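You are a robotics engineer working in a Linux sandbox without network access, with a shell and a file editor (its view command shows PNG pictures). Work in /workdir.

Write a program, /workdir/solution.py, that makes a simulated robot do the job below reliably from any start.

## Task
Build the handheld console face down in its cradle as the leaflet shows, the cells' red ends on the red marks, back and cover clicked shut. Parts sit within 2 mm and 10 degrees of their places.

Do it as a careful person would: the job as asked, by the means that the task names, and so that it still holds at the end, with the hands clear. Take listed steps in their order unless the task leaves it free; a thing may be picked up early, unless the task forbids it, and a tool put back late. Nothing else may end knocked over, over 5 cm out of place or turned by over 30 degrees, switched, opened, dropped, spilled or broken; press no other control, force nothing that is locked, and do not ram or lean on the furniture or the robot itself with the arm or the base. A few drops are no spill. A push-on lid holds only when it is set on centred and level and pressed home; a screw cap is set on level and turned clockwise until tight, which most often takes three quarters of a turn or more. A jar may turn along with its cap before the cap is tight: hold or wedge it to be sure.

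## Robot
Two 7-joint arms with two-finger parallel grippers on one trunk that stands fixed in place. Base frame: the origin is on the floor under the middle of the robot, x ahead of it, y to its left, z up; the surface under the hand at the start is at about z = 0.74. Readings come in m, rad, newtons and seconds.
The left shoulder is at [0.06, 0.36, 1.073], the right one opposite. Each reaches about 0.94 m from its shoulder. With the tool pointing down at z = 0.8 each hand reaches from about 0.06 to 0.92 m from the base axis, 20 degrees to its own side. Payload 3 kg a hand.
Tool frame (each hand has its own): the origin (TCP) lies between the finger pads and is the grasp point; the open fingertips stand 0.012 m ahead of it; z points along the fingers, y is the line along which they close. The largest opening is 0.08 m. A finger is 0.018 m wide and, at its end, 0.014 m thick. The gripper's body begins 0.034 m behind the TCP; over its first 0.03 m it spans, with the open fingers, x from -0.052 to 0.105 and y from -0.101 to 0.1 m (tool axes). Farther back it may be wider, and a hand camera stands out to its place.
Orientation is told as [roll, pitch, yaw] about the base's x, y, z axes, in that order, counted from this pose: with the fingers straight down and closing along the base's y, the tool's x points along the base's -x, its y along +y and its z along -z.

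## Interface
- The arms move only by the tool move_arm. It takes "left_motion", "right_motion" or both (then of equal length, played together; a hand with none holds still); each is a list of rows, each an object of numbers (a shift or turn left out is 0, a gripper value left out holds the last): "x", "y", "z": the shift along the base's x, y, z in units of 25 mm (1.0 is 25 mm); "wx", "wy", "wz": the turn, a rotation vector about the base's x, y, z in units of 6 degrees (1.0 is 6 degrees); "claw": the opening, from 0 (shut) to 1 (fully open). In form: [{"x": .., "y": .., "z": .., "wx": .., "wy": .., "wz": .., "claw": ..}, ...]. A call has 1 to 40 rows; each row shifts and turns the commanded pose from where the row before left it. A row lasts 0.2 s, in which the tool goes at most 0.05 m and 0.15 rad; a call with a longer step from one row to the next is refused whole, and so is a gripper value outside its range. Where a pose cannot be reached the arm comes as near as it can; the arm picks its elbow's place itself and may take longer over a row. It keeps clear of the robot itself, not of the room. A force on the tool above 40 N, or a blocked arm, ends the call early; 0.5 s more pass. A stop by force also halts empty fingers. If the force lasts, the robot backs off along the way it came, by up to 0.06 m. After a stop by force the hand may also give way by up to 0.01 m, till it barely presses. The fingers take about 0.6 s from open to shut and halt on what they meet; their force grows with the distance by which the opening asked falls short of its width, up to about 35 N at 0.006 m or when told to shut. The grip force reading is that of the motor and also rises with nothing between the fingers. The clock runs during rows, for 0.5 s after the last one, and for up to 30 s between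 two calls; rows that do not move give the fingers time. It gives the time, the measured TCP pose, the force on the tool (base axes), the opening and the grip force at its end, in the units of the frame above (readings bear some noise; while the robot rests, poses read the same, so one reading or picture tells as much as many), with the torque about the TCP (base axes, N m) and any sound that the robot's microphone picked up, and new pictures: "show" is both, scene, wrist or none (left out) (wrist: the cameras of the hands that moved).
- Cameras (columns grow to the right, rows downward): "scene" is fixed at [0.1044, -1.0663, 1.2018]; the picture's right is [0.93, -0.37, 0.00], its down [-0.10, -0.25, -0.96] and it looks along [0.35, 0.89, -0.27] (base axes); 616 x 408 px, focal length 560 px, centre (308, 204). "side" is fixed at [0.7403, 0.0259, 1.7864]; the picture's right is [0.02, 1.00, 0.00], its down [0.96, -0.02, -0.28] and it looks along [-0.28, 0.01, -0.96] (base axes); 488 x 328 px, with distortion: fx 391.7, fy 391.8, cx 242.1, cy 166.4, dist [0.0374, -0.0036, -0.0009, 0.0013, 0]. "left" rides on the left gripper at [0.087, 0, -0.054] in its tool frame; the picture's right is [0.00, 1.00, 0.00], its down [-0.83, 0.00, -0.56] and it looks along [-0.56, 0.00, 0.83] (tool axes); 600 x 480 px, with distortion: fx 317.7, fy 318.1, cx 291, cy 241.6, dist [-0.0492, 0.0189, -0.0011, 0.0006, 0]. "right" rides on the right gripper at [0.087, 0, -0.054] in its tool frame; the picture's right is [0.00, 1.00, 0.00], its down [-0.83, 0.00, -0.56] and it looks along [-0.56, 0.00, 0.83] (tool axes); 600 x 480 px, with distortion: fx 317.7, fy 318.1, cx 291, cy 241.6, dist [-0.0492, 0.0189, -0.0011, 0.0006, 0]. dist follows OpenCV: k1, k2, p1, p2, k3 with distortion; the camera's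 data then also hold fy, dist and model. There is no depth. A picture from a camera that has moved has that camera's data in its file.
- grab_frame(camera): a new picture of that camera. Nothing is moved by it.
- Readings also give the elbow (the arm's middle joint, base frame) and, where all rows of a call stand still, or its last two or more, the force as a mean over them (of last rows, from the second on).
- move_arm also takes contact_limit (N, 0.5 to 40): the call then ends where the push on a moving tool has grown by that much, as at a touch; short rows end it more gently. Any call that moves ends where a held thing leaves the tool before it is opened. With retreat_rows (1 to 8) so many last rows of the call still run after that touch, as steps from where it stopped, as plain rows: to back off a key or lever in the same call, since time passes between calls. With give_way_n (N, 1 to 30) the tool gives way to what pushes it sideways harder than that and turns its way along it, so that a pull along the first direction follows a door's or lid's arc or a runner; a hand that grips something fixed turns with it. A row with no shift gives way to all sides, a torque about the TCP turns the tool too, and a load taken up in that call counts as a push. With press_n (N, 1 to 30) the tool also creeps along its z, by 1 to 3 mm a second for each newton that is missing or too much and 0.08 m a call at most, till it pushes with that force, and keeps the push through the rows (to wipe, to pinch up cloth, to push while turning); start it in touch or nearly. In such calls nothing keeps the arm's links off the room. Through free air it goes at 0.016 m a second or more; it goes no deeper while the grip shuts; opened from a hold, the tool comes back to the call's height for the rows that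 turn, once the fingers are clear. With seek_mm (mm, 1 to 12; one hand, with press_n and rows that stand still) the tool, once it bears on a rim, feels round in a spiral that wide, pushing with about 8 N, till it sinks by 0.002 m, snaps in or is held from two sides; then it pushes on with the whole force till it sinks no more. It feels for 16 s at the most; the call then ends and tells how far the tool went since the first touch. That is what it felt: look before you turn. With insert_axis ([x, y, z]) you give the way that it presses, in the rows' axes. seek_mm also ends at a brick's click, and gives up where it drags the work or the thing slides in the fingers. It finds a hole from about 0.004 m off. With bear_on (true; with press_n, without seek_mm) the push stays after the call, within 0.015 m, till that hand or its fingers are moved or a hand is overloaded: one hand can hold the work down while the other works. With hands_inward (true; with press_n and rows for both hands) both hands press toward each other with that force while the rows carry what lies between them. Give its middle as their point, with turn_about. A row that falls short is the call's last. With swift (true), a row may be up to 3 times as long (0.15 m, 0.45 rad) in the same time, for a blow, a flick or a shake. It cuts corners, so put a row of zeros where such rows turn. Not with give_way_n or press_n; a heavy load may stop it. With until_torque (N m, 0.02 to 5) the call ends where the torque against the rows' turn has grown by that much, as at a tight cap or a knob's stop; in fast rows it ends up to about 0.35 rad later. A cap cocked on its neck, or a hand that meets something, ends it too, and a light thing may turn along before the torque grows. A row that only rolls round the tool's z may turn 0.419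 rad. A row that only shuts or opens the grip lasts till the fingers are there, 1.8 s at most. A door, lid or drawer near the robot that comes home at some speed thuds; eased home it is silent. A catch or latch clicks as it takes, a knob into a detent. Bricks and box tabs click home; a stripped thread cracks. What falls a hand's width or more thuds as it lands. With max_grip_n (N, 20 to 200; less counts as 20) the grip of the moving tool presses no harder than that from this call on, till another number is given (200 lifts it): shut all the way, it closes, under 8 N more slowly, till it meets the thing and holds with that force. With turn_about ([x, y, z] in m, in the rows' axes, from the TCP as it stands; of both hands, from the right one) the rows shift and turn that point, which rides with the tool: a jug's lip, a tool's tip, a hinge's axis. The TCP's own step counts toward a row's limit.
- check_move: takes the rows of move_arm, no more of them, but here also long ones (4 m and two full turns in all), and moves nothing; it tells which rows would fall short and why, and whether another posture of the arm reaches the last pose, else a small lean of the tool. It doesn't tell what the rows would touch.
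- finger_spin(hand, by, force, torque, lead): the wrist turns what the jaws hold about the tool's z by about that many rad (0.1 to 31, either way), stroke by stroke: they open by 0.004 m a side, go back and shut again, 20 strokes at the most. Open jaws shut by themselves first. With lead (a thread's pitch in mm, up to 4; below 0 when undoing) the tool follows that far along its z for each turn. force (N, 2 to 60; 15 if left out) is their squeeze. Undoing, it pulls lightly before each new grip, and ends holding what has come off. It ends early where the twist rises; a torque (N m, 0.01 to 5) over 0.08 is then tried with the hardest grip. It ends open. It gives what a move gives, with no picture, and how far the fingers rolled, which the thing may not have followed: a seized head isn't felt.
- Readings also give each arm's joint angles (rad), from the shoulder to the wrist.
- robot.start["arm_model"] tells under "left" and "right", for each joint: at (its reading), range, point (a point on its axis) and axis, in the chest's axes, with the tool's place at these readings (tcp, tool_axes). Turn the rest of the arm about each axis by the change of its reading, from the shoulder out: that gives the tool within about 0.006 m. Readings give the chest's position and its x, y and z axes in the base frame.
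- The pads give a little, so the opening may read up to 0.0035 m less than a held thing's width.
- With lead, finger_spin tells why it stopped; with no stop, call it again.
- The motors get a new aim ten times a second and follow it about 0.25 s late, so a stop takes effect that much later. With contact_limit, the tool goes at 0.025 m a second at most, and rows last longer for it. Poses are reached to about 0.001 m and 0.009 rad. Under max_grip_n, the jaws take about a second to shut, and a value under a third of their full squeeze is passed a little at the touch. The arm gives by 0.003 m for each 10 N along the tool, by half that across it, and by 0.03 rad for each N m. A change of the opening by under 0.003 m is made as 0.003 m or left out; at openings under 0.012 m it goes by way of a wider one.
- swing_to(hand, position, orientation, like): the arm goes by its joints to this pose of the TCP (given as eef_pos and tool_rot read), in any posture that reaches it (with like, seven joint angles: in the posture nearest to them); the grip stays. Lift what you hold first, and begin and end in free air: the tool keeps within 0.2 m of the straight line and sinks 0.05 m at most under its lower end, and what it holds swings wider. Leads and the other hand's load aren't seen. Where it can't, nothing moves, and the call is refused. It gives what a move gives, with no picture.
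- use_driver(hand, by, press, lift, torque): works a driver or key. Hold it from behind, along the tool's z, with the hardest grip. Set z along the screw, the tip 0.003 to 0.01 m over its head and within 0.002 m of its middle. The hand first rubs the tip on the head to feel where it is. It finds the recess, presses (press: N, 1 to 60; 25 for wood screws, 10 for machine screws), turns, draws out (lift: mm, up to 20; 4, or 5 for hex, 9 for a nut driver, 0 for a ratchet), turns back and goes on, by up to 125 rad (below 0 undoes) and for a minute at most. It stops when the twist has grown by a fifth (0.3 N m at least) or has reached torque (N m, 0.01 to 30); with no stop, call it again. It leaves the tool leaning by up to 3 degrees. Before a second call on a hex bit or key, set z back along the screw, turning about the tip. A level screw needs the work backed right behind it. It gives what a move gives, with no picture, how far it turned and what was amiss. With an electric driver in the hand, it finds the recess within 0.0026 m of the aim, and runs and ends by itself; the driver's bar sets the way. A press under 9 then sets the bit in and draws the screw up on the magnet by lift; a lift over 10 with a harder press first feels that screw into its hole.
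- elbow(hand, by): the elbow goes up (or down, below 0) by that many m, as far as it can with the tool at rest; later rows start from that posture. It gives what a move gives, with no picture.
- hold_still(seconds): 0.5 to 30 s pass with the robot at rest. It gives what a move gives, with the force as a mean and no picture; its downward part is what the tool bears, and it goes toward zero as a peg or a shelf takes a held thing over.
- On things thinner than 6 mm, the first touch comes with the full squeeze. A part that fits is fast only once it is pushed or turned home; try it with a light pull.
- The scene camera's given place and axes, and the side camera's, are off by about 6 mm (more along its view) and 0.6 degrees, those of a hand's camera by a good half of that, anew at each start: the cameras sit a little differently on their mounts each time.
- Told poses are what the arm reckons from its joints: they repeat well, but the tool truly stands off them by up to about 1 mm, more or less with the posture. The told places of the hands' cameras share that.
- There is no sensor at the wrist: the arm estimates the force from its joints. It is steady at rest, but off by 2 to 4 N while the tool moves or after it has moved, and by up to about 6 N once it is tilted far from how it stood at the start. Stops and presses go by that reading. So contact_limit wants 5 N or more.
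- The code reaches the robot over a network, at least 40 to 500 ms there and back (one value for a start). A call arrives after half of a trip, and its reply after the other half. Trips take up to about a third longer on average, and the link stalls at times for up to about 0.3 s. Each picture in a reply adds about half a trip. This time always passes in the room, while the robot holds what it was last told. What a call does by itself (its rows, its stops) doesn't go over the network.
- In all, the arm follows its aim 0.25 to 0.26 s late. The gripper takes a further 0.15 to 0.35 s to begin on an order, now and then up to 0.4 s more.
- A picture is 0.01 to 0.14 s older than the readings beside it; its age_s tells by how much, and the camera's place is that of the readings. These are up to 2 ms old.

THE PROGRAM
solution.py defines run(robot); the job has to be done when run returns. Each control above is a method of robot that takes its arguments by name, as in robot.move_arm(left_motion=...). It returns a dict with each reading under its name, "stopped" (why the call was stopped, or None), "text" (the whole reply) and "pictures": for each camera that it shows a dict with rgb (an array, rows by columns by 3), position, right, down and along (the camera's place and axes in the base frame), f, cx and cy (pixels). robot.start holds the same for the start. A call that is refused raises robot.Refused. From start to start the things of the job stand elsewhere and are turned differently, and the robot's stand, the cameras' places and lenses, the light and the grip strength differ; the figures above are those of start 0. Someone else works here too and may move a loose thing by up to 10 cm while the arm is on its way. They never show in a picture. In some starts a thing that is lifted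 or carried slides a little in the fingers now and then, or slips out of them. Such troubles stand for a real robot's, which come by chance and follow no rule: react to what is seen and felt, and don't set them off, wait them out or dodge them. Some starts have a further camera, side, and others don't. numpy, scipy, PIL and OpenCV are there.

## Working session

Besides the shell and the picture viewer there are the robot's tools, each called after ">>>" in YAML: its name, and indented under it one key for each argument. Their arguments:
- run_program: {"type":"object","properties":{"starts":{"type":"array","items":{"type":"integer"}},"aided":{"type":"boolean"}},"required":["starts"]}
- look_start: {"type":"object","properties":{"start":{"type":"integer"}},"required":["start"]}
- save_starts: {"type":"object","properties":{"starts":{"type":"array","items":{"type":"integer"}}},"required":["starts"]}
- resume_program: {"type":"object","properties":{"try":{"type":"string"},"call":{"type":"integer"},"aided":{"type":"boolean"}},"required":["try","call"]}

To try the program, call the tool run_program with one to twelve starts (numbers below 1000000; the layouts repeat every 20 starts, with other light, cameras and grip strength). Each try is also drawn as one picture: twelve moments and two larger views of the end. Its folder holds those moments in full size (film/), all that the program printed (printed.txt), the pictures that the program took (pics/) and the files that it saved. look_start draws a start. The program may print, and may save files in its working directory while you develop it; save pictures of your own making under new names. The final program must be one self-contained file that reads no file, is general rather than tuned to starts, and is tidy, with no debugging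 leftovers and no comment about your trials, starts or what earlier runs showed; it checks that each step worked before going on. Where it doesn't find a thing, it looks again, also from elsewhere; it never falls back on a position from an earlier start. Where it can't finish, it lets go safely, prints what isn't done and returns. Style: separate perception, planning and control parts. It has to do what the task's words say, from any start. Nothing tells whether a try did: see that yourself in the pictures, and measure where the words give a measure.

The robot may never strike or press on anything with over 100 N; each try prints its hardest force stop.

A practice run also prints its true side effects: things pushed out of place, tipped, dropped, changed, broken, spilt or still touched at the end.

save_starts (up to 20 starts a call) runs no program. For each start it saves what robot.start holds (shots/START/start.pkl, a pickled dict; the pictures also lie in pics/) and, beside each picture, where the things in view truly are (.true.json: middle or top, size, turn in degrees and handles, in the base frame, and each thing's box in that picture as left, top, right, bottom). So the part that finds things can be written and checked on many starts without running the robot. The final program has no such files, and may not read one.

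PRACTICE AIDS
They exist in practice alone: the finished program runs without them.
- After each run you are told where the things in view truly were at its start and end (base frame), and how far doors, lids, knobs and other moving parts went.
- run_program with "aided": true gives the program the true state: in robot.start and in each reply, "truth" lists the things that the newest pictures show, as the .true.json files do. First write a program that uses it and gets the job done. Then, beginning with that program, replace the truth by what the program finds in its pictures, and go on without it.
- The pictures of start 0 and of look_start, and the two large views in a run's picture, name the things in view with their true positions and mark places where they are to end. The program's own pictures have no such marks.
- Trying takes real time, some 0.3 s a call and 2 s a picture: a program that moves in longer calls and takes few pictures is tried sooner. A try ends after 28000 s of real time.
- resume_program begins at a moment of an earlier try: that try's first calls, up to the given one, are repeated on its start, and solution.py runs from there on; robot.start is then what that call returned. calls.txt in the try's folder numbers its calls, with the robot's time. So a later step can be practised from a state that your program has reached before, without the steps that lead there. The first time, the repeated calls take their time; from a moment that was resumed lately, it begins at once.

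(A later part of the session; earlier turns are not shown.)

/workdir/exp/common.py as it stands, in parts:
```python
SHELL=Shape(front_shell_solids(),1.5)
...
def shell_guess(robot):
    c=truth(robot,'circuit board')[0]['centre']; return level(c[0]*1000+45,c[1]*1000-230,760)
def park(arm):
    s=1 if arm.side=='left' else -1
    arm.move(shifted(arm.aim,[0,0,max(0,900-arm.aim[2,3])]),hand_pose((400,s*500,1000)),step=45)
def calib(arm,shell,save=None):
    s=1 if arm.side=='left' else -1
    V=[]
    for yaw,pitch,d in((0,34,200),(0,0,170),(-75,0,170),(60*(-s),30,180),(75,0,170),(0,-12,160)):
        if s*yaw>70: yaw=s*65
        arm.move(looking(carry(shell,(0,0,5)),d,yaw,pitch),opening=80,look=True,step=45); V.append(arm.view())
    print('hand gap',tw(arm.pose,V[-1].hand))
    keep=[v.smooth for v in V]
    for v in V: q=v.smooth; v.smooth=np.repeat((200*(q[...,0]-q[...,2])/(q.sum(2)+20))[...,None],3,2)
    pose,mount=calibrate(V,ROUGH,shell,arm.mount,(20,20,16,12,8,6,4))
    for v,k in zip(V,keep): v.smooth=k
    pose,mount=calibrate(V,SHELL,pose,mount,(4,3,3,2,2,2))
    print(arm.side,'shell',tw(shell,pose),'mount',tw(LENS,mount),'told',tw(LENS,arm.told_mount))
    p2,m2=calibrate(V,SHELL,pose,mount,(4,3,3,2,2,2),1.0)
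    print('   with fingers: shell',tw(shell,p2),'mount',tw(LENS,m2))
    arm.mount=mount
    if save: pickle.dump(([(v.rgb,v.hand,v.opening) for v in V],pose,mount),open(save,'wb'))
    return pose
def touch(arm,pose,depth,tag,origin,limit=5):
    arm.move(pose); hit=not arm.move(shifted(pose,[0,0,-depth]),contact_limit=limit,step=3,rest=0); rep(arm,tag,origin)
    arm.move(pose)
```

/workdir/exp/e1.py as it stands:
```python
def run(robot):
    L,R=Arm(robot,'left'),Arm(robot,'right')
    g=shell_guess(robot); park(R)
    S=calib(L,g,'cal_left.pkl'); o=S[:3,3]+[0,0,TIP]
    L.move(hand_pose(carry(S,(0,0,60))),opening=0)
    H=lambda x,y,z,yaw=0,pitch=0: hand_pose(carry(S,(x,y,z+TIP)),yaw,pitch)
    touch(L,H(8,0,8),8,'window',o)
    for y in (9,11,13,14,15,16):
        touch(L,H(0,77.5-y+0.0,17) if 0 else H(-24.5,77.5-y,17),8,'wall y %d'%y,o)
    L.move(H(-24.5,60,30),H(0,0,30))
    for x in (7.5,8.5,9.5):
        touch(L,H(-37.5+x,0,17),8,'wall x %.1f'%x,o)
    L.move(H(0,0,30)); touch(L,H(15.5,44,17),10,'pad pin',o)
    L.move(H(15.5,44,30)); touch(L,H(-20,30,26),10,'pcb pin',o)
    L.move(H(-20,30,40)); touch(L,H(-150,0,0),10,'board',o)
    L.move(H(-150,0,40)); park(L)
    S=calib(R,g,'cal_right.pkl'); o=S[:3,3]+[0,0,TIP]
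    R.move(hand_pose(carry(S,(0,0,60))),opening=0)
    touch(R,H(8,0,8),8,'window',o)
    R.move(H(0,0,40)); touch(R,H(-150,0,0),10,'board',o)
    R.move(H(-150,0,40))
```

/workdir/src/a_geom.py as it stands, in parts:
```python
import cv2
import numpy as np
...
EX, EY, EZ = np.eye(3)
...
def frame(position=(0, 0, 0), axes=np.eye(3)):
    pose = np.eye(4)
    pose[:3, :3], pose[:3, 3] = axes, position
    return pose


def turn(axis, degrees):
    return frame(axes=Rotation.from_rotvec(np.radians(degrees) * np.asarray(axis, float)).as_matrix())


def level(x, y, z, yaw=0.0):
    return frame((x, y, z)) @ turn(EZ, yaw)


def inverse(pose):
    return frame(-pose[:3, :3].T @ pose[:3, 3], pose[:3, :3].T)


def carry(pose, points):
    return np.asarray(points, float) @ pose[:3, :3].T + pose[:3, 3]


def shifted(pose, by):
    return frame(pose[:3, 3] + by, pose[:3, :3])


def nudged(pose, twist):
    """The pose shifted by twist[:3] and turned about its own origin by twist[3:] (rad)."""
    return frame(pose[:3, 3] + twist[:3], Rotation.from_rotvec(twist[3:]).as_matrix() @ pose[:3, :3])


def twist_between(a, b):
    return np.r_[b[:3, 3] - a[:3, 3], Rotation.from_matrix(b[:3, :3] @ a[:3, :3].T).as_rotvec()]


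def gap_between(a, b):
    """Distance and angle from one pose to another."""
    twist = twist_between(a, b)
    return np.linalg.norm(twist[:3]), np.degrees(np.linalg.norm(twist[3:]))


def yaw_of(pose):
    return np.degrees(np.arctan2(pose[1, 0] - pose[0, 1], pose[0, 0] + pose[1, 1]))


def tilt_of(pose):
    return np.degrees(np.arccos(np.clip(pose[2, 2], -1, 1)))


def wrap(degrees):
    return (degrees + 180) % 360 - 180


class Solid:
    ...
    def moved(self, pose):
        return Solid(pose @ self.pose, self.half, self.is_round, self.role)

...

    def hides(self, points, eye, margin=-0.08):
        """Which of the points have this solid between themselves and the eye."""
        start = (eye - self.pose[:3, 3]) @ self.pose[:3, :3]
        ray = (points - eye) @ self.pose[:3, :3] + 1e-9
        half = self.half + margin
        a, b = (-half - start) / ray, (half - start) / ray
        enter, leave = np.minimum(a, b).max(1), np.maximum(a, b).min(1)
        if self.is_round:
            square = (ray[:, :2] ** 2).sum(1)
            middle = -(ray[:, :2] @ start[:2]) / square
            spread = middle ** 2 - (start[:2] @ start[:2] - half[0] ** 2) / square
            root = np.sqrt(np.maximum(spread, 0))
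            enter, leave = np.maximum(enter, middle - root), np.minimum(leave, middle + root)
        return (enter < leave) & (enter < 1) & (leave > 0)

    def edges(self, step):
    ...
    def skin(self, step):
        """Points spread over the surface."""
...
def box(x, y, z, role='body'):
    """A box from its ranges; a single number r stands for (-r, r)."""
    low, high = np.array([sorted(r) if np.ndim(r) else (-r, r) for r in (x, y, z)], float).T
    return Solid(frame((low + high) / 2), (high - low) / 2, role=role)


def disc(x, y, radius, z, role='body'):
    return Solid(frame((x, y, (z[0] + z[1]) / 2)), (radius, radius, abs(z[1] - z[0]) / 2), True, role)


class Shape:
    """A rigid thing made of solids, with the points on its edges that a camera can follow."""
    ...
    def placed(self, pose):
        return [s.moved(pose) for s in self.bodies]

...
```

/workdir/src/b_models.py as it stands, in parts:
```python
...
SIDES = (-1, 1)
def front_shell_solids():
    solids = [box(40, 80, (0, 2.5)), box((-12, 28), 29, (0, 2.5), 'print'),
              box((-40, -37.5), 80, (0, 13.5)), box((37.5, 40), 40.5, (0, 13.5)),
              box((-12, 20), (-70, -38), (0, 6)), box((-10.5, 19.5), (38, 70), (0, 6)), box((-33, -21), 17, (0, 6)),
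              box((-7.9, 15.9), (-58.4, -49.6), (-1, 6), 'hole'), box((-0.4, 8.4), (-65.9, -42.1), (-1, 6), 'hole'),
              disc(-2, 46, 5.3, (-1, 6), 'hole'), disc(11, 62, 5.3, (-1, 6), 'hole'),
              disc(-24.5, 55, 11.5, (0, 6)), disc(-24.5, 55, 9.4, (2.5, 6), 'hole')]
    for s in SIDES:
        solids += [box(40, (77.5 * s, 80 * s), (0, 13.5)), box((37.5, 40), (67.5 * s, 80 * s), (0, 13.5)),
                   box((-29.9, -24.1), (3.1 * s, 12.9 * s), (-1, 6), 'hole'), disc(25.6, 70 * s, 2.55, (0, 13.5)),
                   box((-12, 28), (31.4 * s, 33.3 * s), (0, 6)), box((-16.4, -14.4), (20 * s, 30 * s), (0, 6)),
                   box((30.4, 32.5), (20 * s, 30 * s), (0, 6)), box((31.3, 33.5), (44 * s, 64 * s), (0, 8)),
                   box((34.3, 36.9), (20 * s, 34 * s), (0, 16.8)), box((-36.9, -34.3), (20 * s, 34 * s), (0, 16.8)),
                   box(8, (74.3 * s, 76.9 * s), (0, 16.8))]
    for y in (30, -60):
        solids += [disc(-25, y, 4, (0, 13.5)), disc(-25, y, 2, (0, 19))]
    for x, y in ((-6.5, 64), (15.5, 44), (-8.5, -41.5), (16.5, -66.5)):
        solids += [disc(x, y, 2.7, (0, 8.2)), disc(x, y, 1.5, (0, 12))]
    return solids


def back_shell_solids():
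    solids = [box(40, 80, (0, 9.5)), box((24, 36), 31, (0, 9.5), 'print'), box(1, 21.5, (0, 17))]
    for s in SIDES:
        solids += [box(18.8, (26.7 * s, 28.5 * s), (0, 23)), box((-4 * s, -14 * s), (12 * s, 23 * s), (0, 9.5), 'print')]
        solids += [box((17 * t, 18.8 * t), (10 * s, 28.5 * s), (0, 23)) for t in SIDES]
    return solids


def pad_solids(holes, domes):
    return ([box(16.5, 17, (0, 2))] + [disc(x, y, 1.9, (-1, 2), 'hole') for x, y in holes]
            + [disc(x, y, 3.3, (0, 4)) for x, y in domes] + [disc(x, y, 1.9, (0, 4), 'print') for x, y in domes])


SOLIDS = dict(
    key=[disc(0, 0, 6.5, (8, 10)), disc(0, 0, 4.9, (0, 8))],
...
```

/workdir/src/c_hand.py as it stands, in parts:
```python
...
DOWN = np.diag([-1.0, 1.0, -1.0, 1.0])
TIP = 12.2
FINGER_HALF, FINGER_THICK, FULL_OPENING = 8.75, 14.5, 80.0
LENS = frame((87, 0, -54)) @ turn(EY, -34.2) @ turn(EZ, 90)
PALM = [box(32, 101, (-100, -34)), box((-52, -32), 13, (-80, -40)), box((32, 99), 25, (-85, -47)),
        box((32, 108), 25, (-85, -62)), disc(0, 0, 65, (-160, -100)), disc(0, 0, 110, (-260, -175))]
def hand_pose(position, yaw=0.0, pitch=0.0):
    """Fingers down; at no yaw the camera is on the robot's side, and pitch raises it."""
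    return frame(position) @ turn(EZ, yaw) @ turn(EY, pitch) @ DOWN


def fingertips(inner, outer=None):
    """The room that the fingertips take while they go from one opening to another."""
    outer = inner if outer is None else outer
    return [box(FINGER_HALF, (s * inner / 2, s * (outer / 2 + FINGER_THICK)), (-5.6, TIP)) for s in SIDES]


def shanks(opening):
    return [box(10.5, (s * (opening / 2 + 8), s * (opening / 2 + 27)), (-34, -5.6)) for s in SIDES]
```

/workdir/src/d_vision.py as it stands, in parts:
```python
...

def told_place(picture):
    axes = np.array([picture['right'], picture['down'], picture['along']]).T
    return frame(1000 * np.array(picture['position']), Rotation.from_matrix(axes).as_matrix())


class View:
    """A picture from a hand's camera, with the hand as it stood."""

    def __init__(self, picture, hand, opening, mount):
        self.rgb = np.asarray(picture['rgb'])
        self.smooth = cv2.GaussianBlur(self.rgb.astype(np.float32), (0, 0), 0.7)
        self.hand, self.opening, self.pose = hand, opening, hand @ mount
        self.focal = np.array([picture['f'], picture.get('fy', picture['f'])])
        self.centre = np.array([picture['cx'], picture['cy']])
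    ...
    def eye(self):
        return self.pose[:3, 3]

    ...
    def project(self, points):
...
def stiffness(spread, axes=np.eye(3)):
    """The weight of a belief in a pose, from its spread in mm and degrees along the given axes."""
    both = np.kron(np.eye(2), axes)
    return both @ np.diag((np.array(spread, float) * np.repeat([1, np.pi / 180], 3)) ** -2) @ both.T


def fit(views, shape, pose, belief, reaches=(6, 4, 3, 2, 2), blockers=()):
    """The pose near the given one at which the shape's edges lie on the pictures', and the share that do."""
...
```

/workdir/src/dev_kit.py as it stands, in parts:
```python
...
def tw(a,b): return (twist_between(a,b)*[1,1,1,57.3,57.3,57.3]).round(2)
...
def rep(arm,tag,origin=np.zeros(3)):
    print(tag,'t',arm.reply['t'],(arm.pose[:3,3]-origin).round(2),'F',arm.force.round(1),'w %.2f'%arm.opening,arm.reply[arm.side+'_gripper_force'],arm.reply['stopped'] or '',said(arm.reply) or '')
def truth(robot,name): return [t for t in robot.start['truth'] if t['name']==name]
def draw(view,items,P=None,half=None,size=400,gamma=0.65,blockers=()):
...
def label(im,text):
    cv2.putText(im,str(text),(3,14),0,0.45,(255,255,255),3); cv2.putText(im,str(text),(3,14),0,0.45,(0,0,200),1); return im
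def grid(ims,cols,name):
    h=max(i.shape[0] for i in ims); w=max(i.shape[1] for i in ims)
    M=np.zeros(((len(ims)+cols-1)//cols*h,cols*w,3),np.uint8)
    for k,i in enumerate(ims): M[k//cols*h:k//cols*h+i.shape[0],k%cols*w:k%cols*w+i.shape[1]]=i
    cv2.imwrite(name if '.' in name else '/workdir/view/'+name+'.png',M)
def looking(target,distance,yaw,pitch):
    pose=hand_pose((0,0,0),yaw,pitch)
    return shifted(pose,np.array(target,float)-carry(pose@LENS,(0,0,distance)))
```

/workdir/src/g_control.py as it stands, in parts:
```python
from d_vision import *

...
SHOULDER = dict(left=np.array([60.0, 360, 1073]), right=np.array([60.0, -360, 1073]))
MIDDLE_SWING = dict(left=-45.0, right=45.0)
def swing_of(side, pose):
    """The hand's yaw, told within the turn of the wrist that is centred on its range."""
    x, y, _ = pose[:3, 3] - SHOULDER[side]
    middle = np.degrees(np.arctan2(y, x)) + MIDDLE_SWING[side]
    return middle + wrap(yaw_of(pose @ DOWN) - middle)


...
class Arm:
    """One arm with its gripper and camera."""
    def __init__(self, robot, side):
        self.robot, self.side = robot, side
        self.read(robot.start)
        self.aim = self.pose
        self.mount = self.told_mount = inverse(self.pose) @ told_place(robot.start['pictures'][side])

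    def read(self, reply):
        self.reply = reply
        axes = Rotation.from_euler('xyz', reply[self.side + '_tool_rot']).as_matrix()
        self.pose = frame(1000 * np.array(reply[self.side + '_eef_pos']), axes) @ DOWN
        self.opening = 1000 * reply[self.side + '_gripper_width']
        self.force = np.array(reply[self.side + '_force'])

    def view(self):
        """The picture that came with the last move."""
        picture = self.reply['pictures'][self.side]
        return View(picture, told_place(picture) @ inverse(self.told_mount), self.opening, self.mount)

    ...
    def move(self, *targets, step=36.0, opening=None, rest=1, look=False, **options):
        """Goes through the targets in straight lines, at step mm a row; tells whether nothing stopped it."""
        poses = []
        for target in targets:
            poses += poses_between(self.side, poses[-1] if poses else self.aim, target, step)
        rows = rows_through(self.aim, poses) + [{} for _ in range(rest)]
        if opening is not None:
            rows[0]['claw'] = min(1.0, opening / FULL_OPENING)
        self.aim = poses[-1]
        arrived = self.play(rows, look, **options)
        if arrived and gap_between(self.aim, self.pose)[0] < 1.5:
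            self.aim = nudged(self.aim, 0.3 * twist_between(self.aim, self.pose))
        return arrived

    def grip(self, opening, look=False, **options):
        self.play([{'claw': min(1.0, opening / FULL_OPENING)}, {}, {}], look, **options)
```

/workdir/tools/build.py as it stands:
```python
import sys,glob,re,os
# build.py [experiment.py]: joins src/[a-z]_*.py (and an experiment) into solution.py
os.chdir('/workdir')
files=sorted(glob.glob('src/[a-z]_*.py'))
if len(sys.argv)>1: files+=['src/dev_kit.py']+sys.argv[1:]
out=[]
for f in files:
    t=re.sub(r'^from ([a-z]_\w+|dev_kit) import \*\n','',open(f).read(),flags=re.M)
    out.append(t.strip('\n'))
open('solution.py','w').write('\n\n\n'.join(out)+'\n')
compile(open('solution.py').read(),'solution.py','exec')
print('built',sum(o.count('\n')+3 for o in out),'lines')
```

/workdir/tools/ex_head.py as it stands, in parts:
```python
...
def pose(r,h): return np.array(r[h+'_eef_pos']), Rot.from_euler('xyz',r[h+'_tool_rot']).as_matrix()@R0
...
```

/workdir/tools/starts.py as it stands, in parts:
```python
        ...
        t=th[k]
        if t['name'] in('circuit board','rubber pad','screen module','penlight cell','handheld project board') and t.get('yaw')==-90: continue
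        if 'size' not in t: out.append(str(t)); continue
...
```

```bash
cd /workdir && python3 - <<'E'
p='src/b_models.py'; s=open(p).read()
s=s.replace("disc(-25, y, 2, (0, 19))","disc(-25, y, 2, (0, 20))").replace("disc(x, y, 1.5, (0, 12))","disc(x, y, 1.5, (0, 12.6))")
s=s[:s.index('SOLIDS = dict(')]
s+='''class Hold:
    """A place where the fingers can pinch an upright part from above.

    The angles are those of the closing line from the part's y. The fingertips reach between
    depths[0] and depths[1] under the top, and may stand aside by one of the slides.
    """

    def __init__(self, width, top, angles, depths, at=(0, 0), slides=(0,)):
        self.width, self.top, self.angles, self.depths, self.at, self.slides = width, top, angles, depths, at, slides


class Part:
    """A part of the kit; it fits its seat in so many turns about its upright axis."""

    def __init__(self, name, colour, solids, seat, turns, holds):
        self.name, self.colour, self.seat, self.turns, self.holds = name, colour, seat, turns, holds
        self.shape = Shape(solids, 0.8 if max(s.half.max() for s in solids) < 20 else 1.5)
        self.height = self.shape.skin[:, 2].max()


ROUND = 24
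ALL_WAYS = np.arange(0, 180, 7.5)


def kit():
    """The parts in the leaflet's order."""
    key = [disc(0, 0, 6.5, (8, 10)), disc(0, 0, 4.85, (0, 8))]
    cross = [disc(0, 0, 14, (8, 10)), box(11.5, 4, (0, 8)), box(4, 11.5, (0, 8))]
    shoulder = [box((-4.5, -2.9), 15.5, (0, 10)), box((-2.9, 4.5), 13, (0, 10))]
    strip = [box(4.5, 16, (8.5, 10)), box(2.5, (3.5, 12.5), (0, 8.5)), box(2.5, (-12.5, -3.5), (0, 8.5))]
    speaker = [disc(0, 0, 9, (0, 3)), disc(0, 0, 6.8, (3, 8))]
    screen = [box(22, 31, (0, 5.5)), box((7, 22), 10, (0, 5.5), 'print')]
    teal = pad_solids([(-11, 10), (11, -10)], [(6.5, 8), (-6.5, -8)])
    purple = pad_solids([(-12.5, 12.5), (12.5, -12.5)], [(8, 0), (-8, 0), (0, 8), (0, -8)])
    circuit = [box(31, 72, (0, 1.6)), box((5.4, 18.9), 27.8, (0, 8.6)),
               disc(-25, 30, 2.4, (-1, 1.6), 'hole'), disc(-25, -60, 2.4, (-1, 1.6), 'hole')]
    cell = [s.moved(frame((0, 0, 7)) @ turn(EX, -90)) for s in (disc(0, 0, 7, (-25, 24)), disc(0, 0, 2.5, (24, 25)))]
    by_flange = [Hold(13, 10, ALL_WAYS, (2.2, 6))]
    by_faces = [Hold(9, 10, [90], (3, 6))]
    by_edges = [Hold(33, 2, [90], (2.2, 3), slides=(0, -4, 4)), Hold(34, 2, [0], (2.2, 3), slides=(0, -4, 4))]
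    by_middle = [Hold(14, 14, [90], (9, 11))]
    return [
        Part('blue key', 'blue', key, level(-2, 46, -2), ROUND, by_flange),
        Part('red key', 'red', key, level(11, 62, -2), ROUND, by_flange),
        Part('cross key', 'black', cross, level(4, -54, -2), 4, [Hold(28, 10, ALL_WAYS, (2.2, 6))]),
        Part('left shoulder key', 'black', shoulder, level(39.3, 54, 2.5), 1, by_faces),
        Part('right shoulder key', 'black', shoulder, level(39.3, -54, 2.5), 1, by_faces),
        Part('start key strip', 'white', strip, level(-27, 0, -2.5), 2,
             [Hold(9, 10, [90], (2.2, 6)), Hold(32, 10, [0], (2.2, 6), slides=(-5, 5))]),
        Part('loudspeaker', 'black', speaker, level(-24.5, 55, 2.5), ROUND, [Hold(13.6, 8, ALL_WAYS, (2.2, 4.2))]),
        Part('screen', 'white', screen, level(8, 0, 2.5), 1,
             [Hold(62, 5.5, [0], (2.4, 4.5), slides=(0, -4.5, 4.5)), Hold(44, 5.5, [90], (2.4, 4.5))]),
        Part('teal pad', 'teal', teal, level(4.5, 54, 8.2), 2, by_edges),
        Part('purple pad', 'purple', purple, level(4, -54, 8.2), 2, by_edges),
        Part('circuit board', 'green', circuit, level(0, 0, 13.5), 1,
             [Hold(13.5, 8.6, [90], (4, 6), at=(12.15, 0)), Hold(55.6, 8.6, [0], (4, 6), at=(12.15, 0))]),
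        Part('back shell', 'yellow', back_shell_solids(), level(0, 0, 13.5), 1, [Hold(57, 23, [0], (8, 11))]),
        Part('near cell', 'black', cell, level(-9, 0, 23), 1, by_middle),
        Part('far cell', 'black', cell, level(9, 0, 23, 180), 1, by_middle),
        Part('cover', 'yellow', [box(22, 32, (0, 18))], level(0, 0, 23), 2,
             [Hold(44, 18, [90], (9, 12)), Hold(64, 18, [0], (9, 12))])]
'''
open(p,'w').write(s)

p='src/a_geom.py'; s=open(p).read()
s=s.replace('''    def hides(self, points, eye, margin=-0.08):
        """Which of the points have this solid between themselves and the eye."""
        start = (eye - self.pose[:3, 3]) @ self.pose[:3, :3]
        ray = (points - eye) @ self.pose[:3, :3] + 1e-9
        half = self.half + margin
        a, b = (-half - start) / ray, (half - start) / ray
        enter, leave = np.minimum(a, b).max(1), np.maximum(a, b).min(1)
        if self.is_round:
            square = (ray[:, :2] ** 2).sum(1)
            middle = -(ray[:, :2] @ start[:2]) / square
            spread = middle ** 2 - (start[:2] @ start[:2] - half[0] ** 2) / square
            root = np.sqrt(np.maximum(spread, 0))
            enter, leave = np.maximum(enter, middle - root), np.minimum(leave, middle + root)
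        return (enter < leave) & (enter < 1) & (leave > 0)
''','''    def pierce(self, starts, rays, margin):
        """How far along each ray it enters and leaves the solid, grown by the margin."""
        starts = (starts - self.pose[:3, 3]) @ self.pose[:3, :3]
        rays = rays @ self.pose[:3, :3] + 1e-7
        half = self.half + margin
        a, b = (-half - starts) / rays, (half - starts) / rays
        enter, leave = np.minimum(a, b).max(-1), np.maximum(a, b).min(-1)
        if self.is_round:
            starts, rays = starts[..., :2], rays[..., :2]
            square = (rays ** 2).sum(-1)
            middle = -(rays * starts).sum(-1) / square
            root = np.sqrt(np.maximum(middle ** 2 - ((starts ** 2).sum(-1) - half[0] ** 2) / square, 0))
            enter, leave = np.maximum(enter, middle - root), np.minimum(leave, middle + root)
        return enter, leave

    def hides(self, points, eye, margin=-0.08):
        """Which of the points have this solid between themselves and the eye."""
        enter, leave = self.pierce(eye, points - eye, margin)
        return (enter < leave) & (enter < 1) & (leave > 0)
''')
open(p,'w').write(s)

p='src/g_control.py'; s=open(p).read()
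s=s.replace('''        self.mount = self.told_mount = inverse(self.pose) @ told_place(robot.start['pictures'][side])
''','''        self.mount = LENS
''').replace('''        return View(picture, told_place(picture) @ inverse(self.told_mount), self.opening, self.mount)''','''        axes = Rotation.from_matrix(np.array([picture['right'], picture['down'], picture['along']]).T).as_matrix()
        return View(picture, frame(self.pose[:3, 3], axes @ LENS[:3, :3].T), self.opening, self.mount)''')
s=s.replace('''        if arrived and gap_between(self.aim, self.pose)[0] < 1.5:
            self.aim = nudged(self.aim, 0.3 * twist_between(self.aim, self.pose))
        return arrived''','''        distance, angle = gap_between(self.aim, self.pose)
        if distance > 4 or angle > 2:
            print('SHORT', distance, angle, self.reply['text'][-400:])
            self.aim = self.pose
            return False
        if arrived and distance < 1.5:
            self.aim = nudged(self.aim, 0.3 * twist_between(self.aim, self.pose))
        return arrived''')
open(p,'w').write(s)
p='src/d_vision.py'; s=open(p).read()
s=s[:s.index('def told_place')]+s[s.index('class View'):]
open(p,'w').write(s)
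p='exp/common.py'; s=open(p).read()
s=s.replace(",'told',tw(LENS,arm.told_mount))",")").replace("    print('hand gap',tw(arm.pose,V[-1].hand))\n","").replace("if s*yaw>70: yaw=s*65","if s*yaw>70: yaw=s*55")
s=s.replace("step=3,rest=0","step=1.5,rest=0")
open(p,'w').write(s)
E
cat > src/f_plan.py <<'E'
from d_vision import *

# ======================================================================
# Planning.
# ======================================================================


class Relief:
    """The height of whatever stands highest at each place of a square, with the solids grown by a margin."""

    def __init__(self, solids, middle, half, cell, margin, headroom):
        self.corner, self.cell = np.array(middle[:2]) - half, cell
        self.heights = np.zeros((int(2 * half / cell) + 1,) * 2)
        for solid in solids:
            extent = abs(solid.pose[:2, :3]) @ (solid.half + margin)
            low, high = (np.clip(self.index(solid.pose[:2, 3] + s * extent) + (s > 0), 0, len(self.heights)) for s in SIDES)
            if (high > low).all():
                places = np.stack(np.mgrid[low[0]:high[0], low[1]:high[1], 0:1], -1)[:, :, 0] * cell + (*self.corner, 0)
                enter, leave = solid.pierce(places, EZ, margin)
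                patch = self.heights[low[0]:high[0], low[1]:high[1]]
                np.maximum(patch, np.where(enter < leave, leave - margin + headroom, 0), out=patch)

    def index(self, places):
        return np.rint((places - self.corner) / self.cell).astype(int)

    def room(self, points):
        """By how much the points could sink together before one meets something."""
        i, j = np.clip(self.index(points[:, :2]), 0, len(self.heights) - 1).T
        return (points[:, 2] - self.heights[i, j]).min()


@lru_cache(maxsize=None)
def hand_skin(inner, outer):
    """Points on the fingertips, and on the rest of the hand."""
    return (np.concatenate([s.skin(2.5) for s in fingertips(inner, outer)]),
            np.concatenate([s.skin(7) for s in shanks(outer)] + [s.skin(14) for s in PALM[:-2]]
                           + [s.skin(40) for s in PALM[-2:]]))


class Site:
    """The surroundings of one place, for trying the hand in."""

    def __init__(self, solids, middle, margin=0.6):
        self.fine = Relief(solids, middle, 100, 0.5, margin, 0.5)
        self.coarse = Relief(solids, middle, 330, 2.5, 7, 2.5)

    def room(self, hand, inner, outer):
        tips, rest = hand_skin(inner, outer)
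        return min(self.fine.room(carry(hand, tips)), self.coarse.room(carry(hand, rest)))


class Grasp:
    """The hand's pose in a part's axes, and how far over its seat the part is let go."""

    def __init__(self, hand, width, cost, drop=0.0):
        self.hand, self.width, self.cost, self.drop = hand, width, cost, drop

    @property
    def release(self):
        return max(self.width + 3.5, 13.0)


def seating_grasps(part, seat, site):
    """The grasps with which the part can be set into its seat, the best first."""
    grasps = []
    for hold in part.holds:
        least, most = hold.depths
        for angle, flip, pitch, slide in product(hold.angles, (0, 180), (0, -7, 7, -14, 14), hold.slides):
            def at_depth(depth):
                return level(*hold.at, hold.top - depth, angle) @ hand_pose((slide, 0, 0), flip, pitch) @ frame((0, 0, -TIP))
            dip = FINGER_HALF * np.sin(np.radians(abs(pitch)))
            grasp = Grasp(None, hold.width, 0)
            room = site.room(seat @ at_depth(least), hold.width, grasp.release)
            depth = least + np.clip(room, 0, max(0, most - least - dip))
            grasp.hand, grasp.drop = at_depth(depth), max(0, -room)
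            grasp.cost = grasp.drop + 0.1 * abs(pitch) + 0.03 * abs(slide) + 0.2 * (most - depth)
            grasps.append(grasp)
    return sorted(grasps, key=lambda g: g.cost)
E
sed -i 's/^import cv2$/from functools import lru_cache\nfrom itertools import product\n\nimport cv2/' src/a_geom.py
sed -i 's/^from d_vision import \*/from f_plan import */' src/g_control.py
cat > /tmp/a.py <<'E'
import sys,time; sys.path.insert(0,'/workdir/src')
from dev_kit import *
K=kit(); solids=[s for s in front_shell_solids() if s.role=='body']
for p in K:
    t=time.time(); site=Site(solids,p.seat[:3,3]); G=seating_grasps(p,p.seat,site)
    print(p.name,len(G),'%.2fs'%(time.time()-t))
    for g in G[:8:2]:
        h=g.hand@DOWN; print('    yaw %.1f tilt %.0f'%(yaw_of(h),tilt_of(h)),carry(g.hand,(0,0,TIP)),'w',g.width,'drop %.1f cost %.1f'%(g.drop,g.cost))
    solids+=p.shape.placed(p.seat)
E
python3 /tmp/a.py
```

```text
blue key 240 0.06s
    yaw 127.5 tilt 0 [0.  0.  7.8] w 13 drop 0.7 cost 1.5
    yaw 135.0 tilt 0 [0.  0.  7.8] w 13 drop 0.7 cost 1.5
    yaw 127.5 tilt 7 [0.  0.  7.8] w 13 drop 1.8 cost 3.2
    yaw -52.5 tilt 7 [0.  0.  7.8] w 13 drop 1.8 cost 3.2
red key 240 0.05s
    yaw 90.0 tilt 7 [0.  0.  7.8] w 13 drop 7.4 cost 8.9
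    yaw 82.5 tilt 0 [0.  0.  7.8] w 13 drop 8.2 cost 9.0
    yaw 90.0 tilt 0 [0.  0.  7.8] w 13 drop 8.2 cost 9.0
    yaw 97.5 tilt 0 [0.  0.  7.8] w 13 drop 8.2 cost 9.0
cross key 240 0.06s
    yaw 45.0 tilt 0 [0.  0.  7.8] w 28 drop 8.2 cost 9.0
    yaw 60.0 tilt 0 [0.  0.  7.8] w 28 drop 8.2 cost 9.0
    yaw 67.5 tilt 0 [0.  0.  7.8] w 28 drop 8.2 cost 9.0
    yaw 75.0 tilt 0 [0.  0.  7.8] w 28 drop 8.2 cost 9.0
left shoulder key 10 0.02s
    yaw 90.0 tilt 0 [0.  0.  6.2] w 9 drop 0.0 cost 0.4
    yaw 90.0 tilt 7 [0. 0. 7.] w 9 drop 0.1 cost 1.4
    yaw 90.0 tilt 7 [0. 0. 7.] w 9 drop 0.3 cost 1.6
    yaw 90.0 tilt 14 [0. 0. 7.] w 9 drop 1.1 cost 3.1
right shoulder key 10 0.02s
    yaw 90.0 tilt 0 [0. 0. 6.] w 9 drop 0.0 cost 0.4
    yaw 90.0 tilt 7 [0. 0. 7.] w 9 drop 0.1 cost 1.4
    yaw -90.0 tilt 7 [0. 0. 7.] w 9 drop 0.1 cost 1.4
    yaw 90.0 tilt 14 [0. 0. 7.] w 9 drop 1.1 cost 3.1
start key strip 30 0.03s
    yaw 90.0 tilt 0 [0.  0.  7.8] w 9 drop 8.7 cost 9.5
    yaw 90.0 tilt 7 [0.  0.  7.8] w 9 drop 9.8 cost 11.2
    yaw -90.0 tilt 7 [0.  0.  7.8] w 9 drop 9.8 cost 11.2
    yaw 90.0 tilt 14 [0.  0.  7.8] w 9 drop 10.8 cost 13.0
loudspeaker 240 0.06s
    yaw 30.0 tilt 0 [0.  0.  5.8] w 13.6 drop 5.7 cost 6.1
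    yaw 37.5 tilt 0 [0.  0.  5.8] w 13.6 drop 5.7 cost 6.1
    yaw 45.0 tilt 0 [0.  0.  5.8] w 13.6 drop 5.7 cost 6.1
    yaw 60.0 tilt 0 [0.  0.  5.8] w 13.6 drop 5.7 cost 6.1
screen 40 0.03s
    yaw 0.0 tilt 0 [-4.5  0.   3.1] w 62 drop 2.9 cost 3.5
    yaw 0.0 tilt 7 [-4.5  0.   3.1] w 62 drop 4.0 cost 5.2
    yaw 180.0 tilt 7 [-4.5  0.   3.1] w 62 drop 4.0 cost 5.2
    yaw 0.0 tilt 14 [-4.5  0.   3.1] w 62 drop 5.0 cost 7.0
teal pad 60 0.03s
    yaw 90.0 tilt 0 [ 0.   0.  -0.2] w 33 drop 5.0 cost 5.2
    yaw 90.0 tilt 0 [-0.  -4.  -0.2] w 33 drop 6.0 cost 6.3
    yaw -90.0 tilt 0 [-0.  -4.  -0.2] w 33 drop 6.0 cost 6.3
    yaw 90.0 tilt 7 [ 0.   0.  -0.2] w 33 drop 6.1 cost 6.9
purple pad 60 0.03s
    yaw 0.0 tilt 0 [ 0.   0.  -0.2] w 34 drop 9.3 cost 9.5
    yaw 0.0 tilt 0 [-4.   0.  -0.2] w 34 drop 9.3 cost 9.6
    yaw 180.0 tilt 0 [-4.   0.  -0.2] w 34 drop 9.3 cost 9.6
    yaw 0.0 tilt 7 [ 4.   0.  -0.2] w 34 drop 9.3 cost 10.3
circuit board 20 0.04s
    yaw 90.0 tilt 0 [12.15  0.    2.6 ] w 13.5 drop 0.0 cost 0.0
    yaw 0.0 tilt 0 [12.15  0.    2.6 ] w 55.6 drop 0.0 cost 0.0
    yaw 90.0 tilt 7 [12.15  0.    3.67] w 13.5 drop 0.0 cost 0.9
    yaw -90.0 tilt 7 [12.15  0.    3.67] w 13.5 drop 0.0 cost 0.9
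back shell 10 0.04s
    yaw 0.0 tilt 0 [ 0.  0. 12.] w 57 drop 0.0 cost 0.0
    yaw 0.0 tilt 7 [ 0.    0.   13.07] w 57 drop 0.0 cost 0.9
    yaw 180.0 tilt 7 [ 0.    0.   13.07] w 57 drop 0.0 cost 0.9
    yaw 0.0 tilt 14 [ 0.    0.   14.12] w 57 drop 0.0 cost 1.8
near cell 10 0.05s
    yaw 90.0 tilt 0 [0. 0. 5.] w 14 drop 3.0 cost 3.4
    yaw 90.0 tilt 7 [0. 0. 5.] w 14 drop 4.1 cost 5.2
    yaw -90.0 tilt 7 [0. 0. 5.] w 14 drop 4.1 cost 5.2
    yaw 90.0 tilt 14 [0. 0. 5.] w 14 drop 6.8 cost 8.6
far cell 10 0.05s
    yaw 90.0 tilt 0 [0. 0. 5.] w 14 drop 9.5 cost 9.9
    yaw 90.0 tilt 7 [0. 0. 5.] w 14 drop 10.5 cost 11.6
    yaw 90.0 tilt 7 [0. 0. 5.] w 14 drop 10.5 cost 11.6
    yaw 90.0 tilt 14 [0. 0. 5.] w 14 drop 11.6 cost 13.4
cover 20 0.05s
    yaw 90.0 tilt 0 [0. 0. 6.] w 44 drop 0.0 cost 0.0
    yaw 0.0 tilt 0 [0. 0. 6.] w 64 drop 0.0 cost 0.0
    yaw 90.0 tilt 7 [0.   0.   7.07] w 44 drop 0.0 cost 0.9
    yaw -90.0 tilt 7 [0.   0.   7.07] w 44 drop 0.0 cost 0.9
```

```bash
cd /workdir && cat >> exp/common.py <<'E'
NAMES={'key':'round key','cross':'cross key','shoulder':'shoulder key','strip':'start key strip','loud':'loudspeaker','screen':'screen module','pad':'rubber pad','circuit':'circuit board','back':'back shell','cell':'penlight cell','cover':'cell cover'}
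def true_pose(robot,part,index=0,turnby=0):
    key=[k for k in NAMES if k in part.name][-1]
    t=sorted(truth(robot,NAMES[key]),key=lambda t:t['centre'][1])[index]
    c=np.array(t['centre'])*1000
    return level(c[0],c[1],c[2]-part.height/2,t['yaw']+90+turnby)
def reach_ok(side,hand):
    w=carry(hand,(0,0,-207))-SHOULDER[side]; z=hand[:3,2]; a=w@z
    if np.hypot(np.linalg.norm(w-a*z)-88,a)>708: return False
    x,y,_=hand[:3,3]-SHOULDER[side]
    return abs(swing_of(side,hand)-np.degrees(np.arctan2(y,x))-MIDDLE_SWING[side])<150
UP=lambda pose,dz: shifted(pose,(0,0,dz))
IMS=[]
def snap(v,items,P,half,text):
    IMS.append(label(draw(v,items,P,half,300),text)); grid(IMS,6,'snap.png')
def travel(arm,target,z=850,**k):
    a=arm.aim; pts=[]
    if np.linalg.norm((a-target)[:2,3])>60 :
        if a[2,3]<z: pts.append(UP(a,z-a[2,3]))
        if target[2,3]<z: pts.append(UP(target,z-target[2,3]))
    return arm.move(*pts,target,**k)
def floorclip(pose): return [box(2000,2000,(0,(754 if pose[2,3]>750 else 740)+1.3))]
def settle(arm,target,tol=0.22,tries=5,look=False):
    for i in range(tries):
        e=twist_between(arm.pose,target)
        if abs(e[:3]).max()<tol and np.degrees(abs(e[3:]).max())<0.3: break
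        arm.move(UP(target,2),target)
    print('   settle',i,tw(target,arm.pose))
def pick(arm,part,pose,solids,S,placed,only=None,deep=0.0,force=None):
    seat=S@part.seat
    G=seating_grasps(part,seat,Site(solids+placed,seat[:3,3]))
    if only: G=[g for g in G if only(g)]
    opts=[(g.cost+0.004*abs(wrap(yaw_of(pose@turn(EZ,360*k/part.turns)@g.hand@DOWN)))+0.002*abs(wrap(yaw_of(seat@g.hand@DOWN))),i,k) for i,g in enumerate(G[:40]) for k in range(part.turns)
          if reach_ok(arm.side,seat@g.hand) and reach_ok(arm.side,pose@turn(EZ,360*k/part.turns)@g.hand)]
    _,i,k=min(opts); g=G[i]; pose=pose@turn(EZ,360*k/part.turns); g.hand=UP(g.hand,-deep); g.drop+=deep
    yaw=yaw_of(pose@g.hand@DOWN); c=carry(pose,(0,0,part.height/2)); V=[]
    print(part.name,'grasp yaw %.0f at seat %.0f tilt %.0f drop %.1f'%(yaw,yaw_of(seat@g.hand@DOWN),tilt_of(g.hand@DOWN),g.drop))
    opening=min(80,g.width+14)
    travel(arm,looking(c,120+part.shape.radius,yaw,34),opening=80,look=True); V.append(arm.view())
    arm.move(UP(pose@g.hand,22),look=True); V.append(arm.view())
    p0=pose; pose,share=fit(V,part.shape,pose,stiffness((5,5,3,.3,.3,.01 if part.turns==ROUND else 5)),(8,6,4,3,2,2),floorclip(pose))
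    print('   found',tw(p0,pose),'share %.2f'%share); snap(V[1],[(part.shape,pose)],c,part.shape.radius+6,part.name)
    pose=level(*pose[:3,3],yaw_of(pose))
    hand=pose@g.hand
    arm.move(UP(hand,10),opening=opening,rest=3)
    if not arm.move(hand,step=2.5,contact_limit=6): rep(arm,'   descent stopped')
    settle(arm,hand)
    arm.grip(0,look=True,**({'max_grip_n':force} if force else {})); rep(arm,'   gripped'); v=arm.view()
    p1,share=fit([v],part.shape,pose,stiffness((2,2,.03,.3,.3,.01 if part.turns==ROUND else 5)),(6,4,3,2,2),floorclip(pose))
    print('   in grip',tw(pose,p1),'share %.2f'%share); snap(v,[(part.shape,p1)],c,part.shape.radius+10,'gripped')
    held=inverse(v.hand)@p1; print('   held at',carry(held,(0,0,part.height)))
    arm.move(UP(arm.aim,15),step=8)
    return g,held
def sight(arm,part,held,S,placed,tag):
    v=arm.view(); p=v.hand@held
    p1,share=fit([v],part.shape,p,stiffness((2,2,.03,.3,.3,.01 if part.turns==ROUND else 5)),(4,3,2,2))
    S1,s2=fit([v],SHELL,S,stiffness((1,1,.3,.05,.05,.3)),(4,3,2,2),placed+part.shape.placed(p1))
    seat=S1@part.seat
    if part.turns==ROUND: p1=p1@turn(EZ,wrap(yaw_of(seat)-yaw_of(p1))) 
    print('   %s: slid'%tag,tw(p,p1),'%.2f'%share,'shell',tw(S,S1),'%.2f'%s2,'off seat',tw(seat,p1))
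    snap(v,[(part.shape,p1)],p1[:3,3],part.shape.radius+10,tag)
    return inverse(v.hand)@p1,S1
def put(arm,part,g,held,S,placed,offset=(0,0,0),release=True):
    seat=S@part.seat
    travel(arm,UP(seat@inverse(held) if part.turns!=ROUND else seat@g.hand,max(g.drop+6,14)),look=True,step=28)
    held,S1=sight(arm,part,held,S,placed,'hover')
    def aimed():
        want=shifted(S1@part.seat,np.add(offset,(0,0,g.drop))); t=want@inverse(held)
        t=level(0,0,0,yaw_of(t@inverse(seat@g.hand)))@seat@g.hand
        return shifted(t,want[:3,3]-(t@held)[:3,3])
    target=aimed()
    settle(arm,UP(target,5))
    ok=arm.move(target,step=1.5,contact_limit=6,look=True); rep(arm,'   down',target[:3,3])
    held,S1=sight(arm,part,held,S,placed,'down')
    target=aimed()
    if ok: settle(arm,target)
    if not release: return target
    arm.grip(g.release); rep(arm,'   let go',target[:3,3])
    return check(arm,part,S,placed)
def check(arm,part,S,placed):
    seat=S@part.seat; yaw=yaw_of(arm.aim@DOWN); V=[]
    arm.move(UP(arm.aim,18),step=10)
    arm.move(UP(arm.aim,8),opening=80,look=True,rest=3); V.append(arm.view())
    arm.move(looking(seat[:3,3],110+part.shape.radius,yaw,30),look=True); V.append(arm.view())
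    p,share=fit(V,part.shape,seat,stiffness((2,2,3,10,10,.01 if part.turns==ROUND else 5)),(8,6,4,3,2,2),[s for s in SHELL.placed(S)]+placed)
    print('   SEATED',tw(seat,p),'%.2f'%share)
    for v in V: snap(v,[],seat[:3,3]+[0,0,5],part.shape.radius+10,'after')
    return p
def ground(S): return [box(2000,2000,(0,740)),box(155,360,(0,754)).moved(level(S[0,3]-30,S[1,3],0))]+SHELL.placed(S)
E
cat > exp/e2.py <<'E'
def run(robot):
    L,R=Arm(robot,'left'),Arm(robot,'right')
    g=shell_guess(robot); park(L)
    S=calib(R,g,'cal_right.pkl'); K=kit(); placed=[]
    for part,idx in zip(K[:10],(0,1,0,1,0,0,0,0,0,1)):
        pose=true_pose(robot,part,idx)
        if part.name=='blue key':
            travel(R,looking(pose[:3,3],150,0,20),look=True); v=R.view(); u=v.project(carry(pose,(0,0,10))).astype(int); c=v.rgb[u[1],u[0]]
            blue=0 if c[2]>c[0] else 1; pose=true_pose(robot,part,blue)
        if part.name=='red key': pose=true_pose(robot,part,1-blue)
        if 'shoulder' in part.name:
            V=[]
            for pitch in (34,0): travel(R,looking(pose[:3,3],130,0,pitch),look=True,opening=80); V.append(R.view())
            f=[fit(V,part.shape,pose@turn(EZ,a),stiffness((3,3,1,.3,.3,5)),blockers=floorclip(pose)) for a in(0,180)]
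            print('shoulder ways',[round(x[1],2) for x in f]); pose=pose@turn(EZ,180*(f[1][1]>f[0][1]))
        gr,held=pick(R,part,pose,ground(S),S,placed,force=20 if 'pad' in part.name else None)
        if R.opening<5: continue
        put(R,part,gr,held,S,placed); placed+=part.shape.placed(S@part.seat)
E
python3 tools/build.py exp/common.py exp/e2.py
```

```text
built 812 lines
```

>>> run_program:
  starts: [5]
  aided: true

```text
start 5: the program crashed; ended at 202 s after 108 calls; force stops 0; side effects: none; picture: runs/008_start5/film.png
truly, at the start (base frame, m): cross key middle [0.404, -0.097, 0.759], turned -27.0 degrees; round key middle [0.424, -0.168, 0.759], turned -1.0 degrees; round key middle [0.501, -0.003, 0.759], turned 59.0 degrees; start key strip middle [0.467, -0.389, 0.745], turned 116.0 degrees; shoulder key middle [0.508, 0.115, 0.759], turned -2.0 degrees; shoulder key middle [0.467, -0.097, 0.759], turned 93.0 degrees; rubber pad middle [0.572, -0.189, 0.764], turned -90.0 degrees; rubber pad middle [0.572, -0.289, 0.764], turned -90.0 degrees; screen module middle [0.657, -0.199, 0.764], turned -90.0 degrees; loudspeaker middle [0.69, -0.111, 0.758], turned -167.0 degrees; circuit board middle [0.542, 0.221, 0.767], turned -90.0 degrees; back shell middle [0.647, 0.221, 0.765], turned -90.0 degrees; penlight cell middle [0.446, 0.166, 0.766], turned -90.0 degrees; penlight cell middle [0.446, 0.076, 0.766], turned -90.0 degrees; cell cover middle [0.42, 0.348, 0.761], turned -29.0 degrees; front shell middle [0.587, -0.009, 0.77], turned -90.0 degrees
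truly, at the end (base frame, m): cross key middle [0.593, -0.063, 0.763], turned -88.0 degrees; round key middle [0.583, 0.037, 0.763], turned 14.0 degrees; start key strip middle [0.467, -0.389, 0.745], turned 116.0 degrees; shoulder key middle [0.625, 0.044, 0.774], turned -88.0 degrees; shoulder key middle [0.467, -0.097, 0.759], turned 93.0 degrees; rubber pad middle [0.572, -0.189, 0.764], turned -90.0 degrees; rubber pad middle [0.572, -0.289, 0.764], turned -90.0 degrees; screen module middle [0.657, -0.199, 0.764], turned -90.0 degrees; loudspeaker middle [0.69, -0.111, 0.758], turned -167.0 degrees; circuit board middle [0.542, 0.221, 0.767], turned -90.0 degrees; back shell middle [0.647, 0.221, 0.765], turned -90.0 degrees; penlight cell middle [0.446, 0.166, 0.766], turned -90.0 degrees; penlight cell middle [0.446, 0.076, 0.766], turned -90.0 degrees; cell cover middle [0.42, 0.349, 0.761], turned -29.0 degrees; handheld project board middle [0.557, -0.009, 0.754], turned -90.0 degrees; front shell middle [0.587, -0.009, 0.77], turned -88.0 degrees
 w 31.20 0.0  
   SEATED [ 1.7  -0.38 -0.86 -3.6  -2.53 -0.01] 0.77
shoulder ways [np.float64(0.38), np.float64(0.34)]
left shoulder key grasp yaw 178 at seat 90 tilt 0 drop 0.0
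   found [ 0.4  -0.16  0.96  0.02 -0.08 -0.42] share 0.37
   settle 4 [-0.4  -1.74  0.24  0.11 -0.12 -0.08]
   gripped t 173.8 [507.9 113.1 773.6] F [ 0.7 -2.   0.1] w 7.70 37.5  
   in grip [-0.46 -0.78  0.    0.01 -0.    0.34] share 0.04
   held at [-0.01 -0.95  8.64]
   hover: slid [ 0.07 -0.26 -0.   -0.   -0.02 -0.1 ] 0.09 shell [-0.    0.02  0.31  0.04 -0.   -0.06] 0.11 off seat [-0.54 -2.04 13.92 -0.08 -0.06  0.31]
SHORT 5.634475438356534 0.2828807787407241 : [-1.8, -1.5, 6.9]
right_wrist_torque: [-0.08, -0.13, 0.18]
right_gripper_width: 0.0077
right_gripper_force: 38.1
right_joint angles: [0.419, 0.84, 0.236, 1.58, -0.262, 0.752, -0.794]
right_elbow: [0.3159, -0.2252, 1.2241]
right joints allow a turn about the tool's z of: [3.491, -3.142]
chest position: [-0.0003, 0.0001, 1.073]
chest axes: [[1.0, 0.0, 0.0002], [0.0, 1.0, 0.0], [-0.0002, 0.0, 1.0]]
   settle 4 [ 0.86 -0.72  2.92  0.1  -0.14 -0.43]
   down t 187.9 [ 0.46 -0.62  8.12] F [-0.5 -1.3  0.7] w 7.70 37.9 stopped in row 4 (right hand): the force on the tool changed by as much as was asked; the commanded pose now lies on the row's line, as far along as the tool got ["stopped in row 4 (right hand): the force on the tool changed by as much as was asked; the commanded pose now lies on the row's line, as far along as the tool got"]
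   down: slid [-0.11  0.94  0.   -0.   -0.01 -1.04] 0.14 shell [-0.17  0.11  0.01 -0.02  0.   -0.01] 0.10 off seat [ 0.6   0.16  8.47 -0.06 -0.18 -1.49]
   let go t 189.7 [-1.26  0.71  7.67] F [ 0.2  0.4 -0.3] w 12.70 0.1  
   SEATED [ 0.16 -1.16  0.81 -3.85 -4.98 -1.35] 0.12
shoulder ways [np.float64(0.51), np.float64(0.41)]
Traceback (most recent call last):
  File "solution.py", line 808, in run
    gr,held=pick(R,part,pose,ground(S),S,placed,force=20 if 'pad' in part.name else None)
            ~~~~^^^^^^^^^^^^^^^^^^^^^^^^^^^^^^^^^^^^^^^^^^^^^^^^^^^^^^^^^^^^^^^^^^^^^^^^^
  File "solution.py", line 736, in pick
    _,i,k=min(opts); g=G[i]; pose=pose@turn(EZ,360*k/part.turns); g.hand=UP(g.hand,-deep); g.drop+=deep
          ~~~^^^^^^
ValueError: min() iterable argument is empty
```

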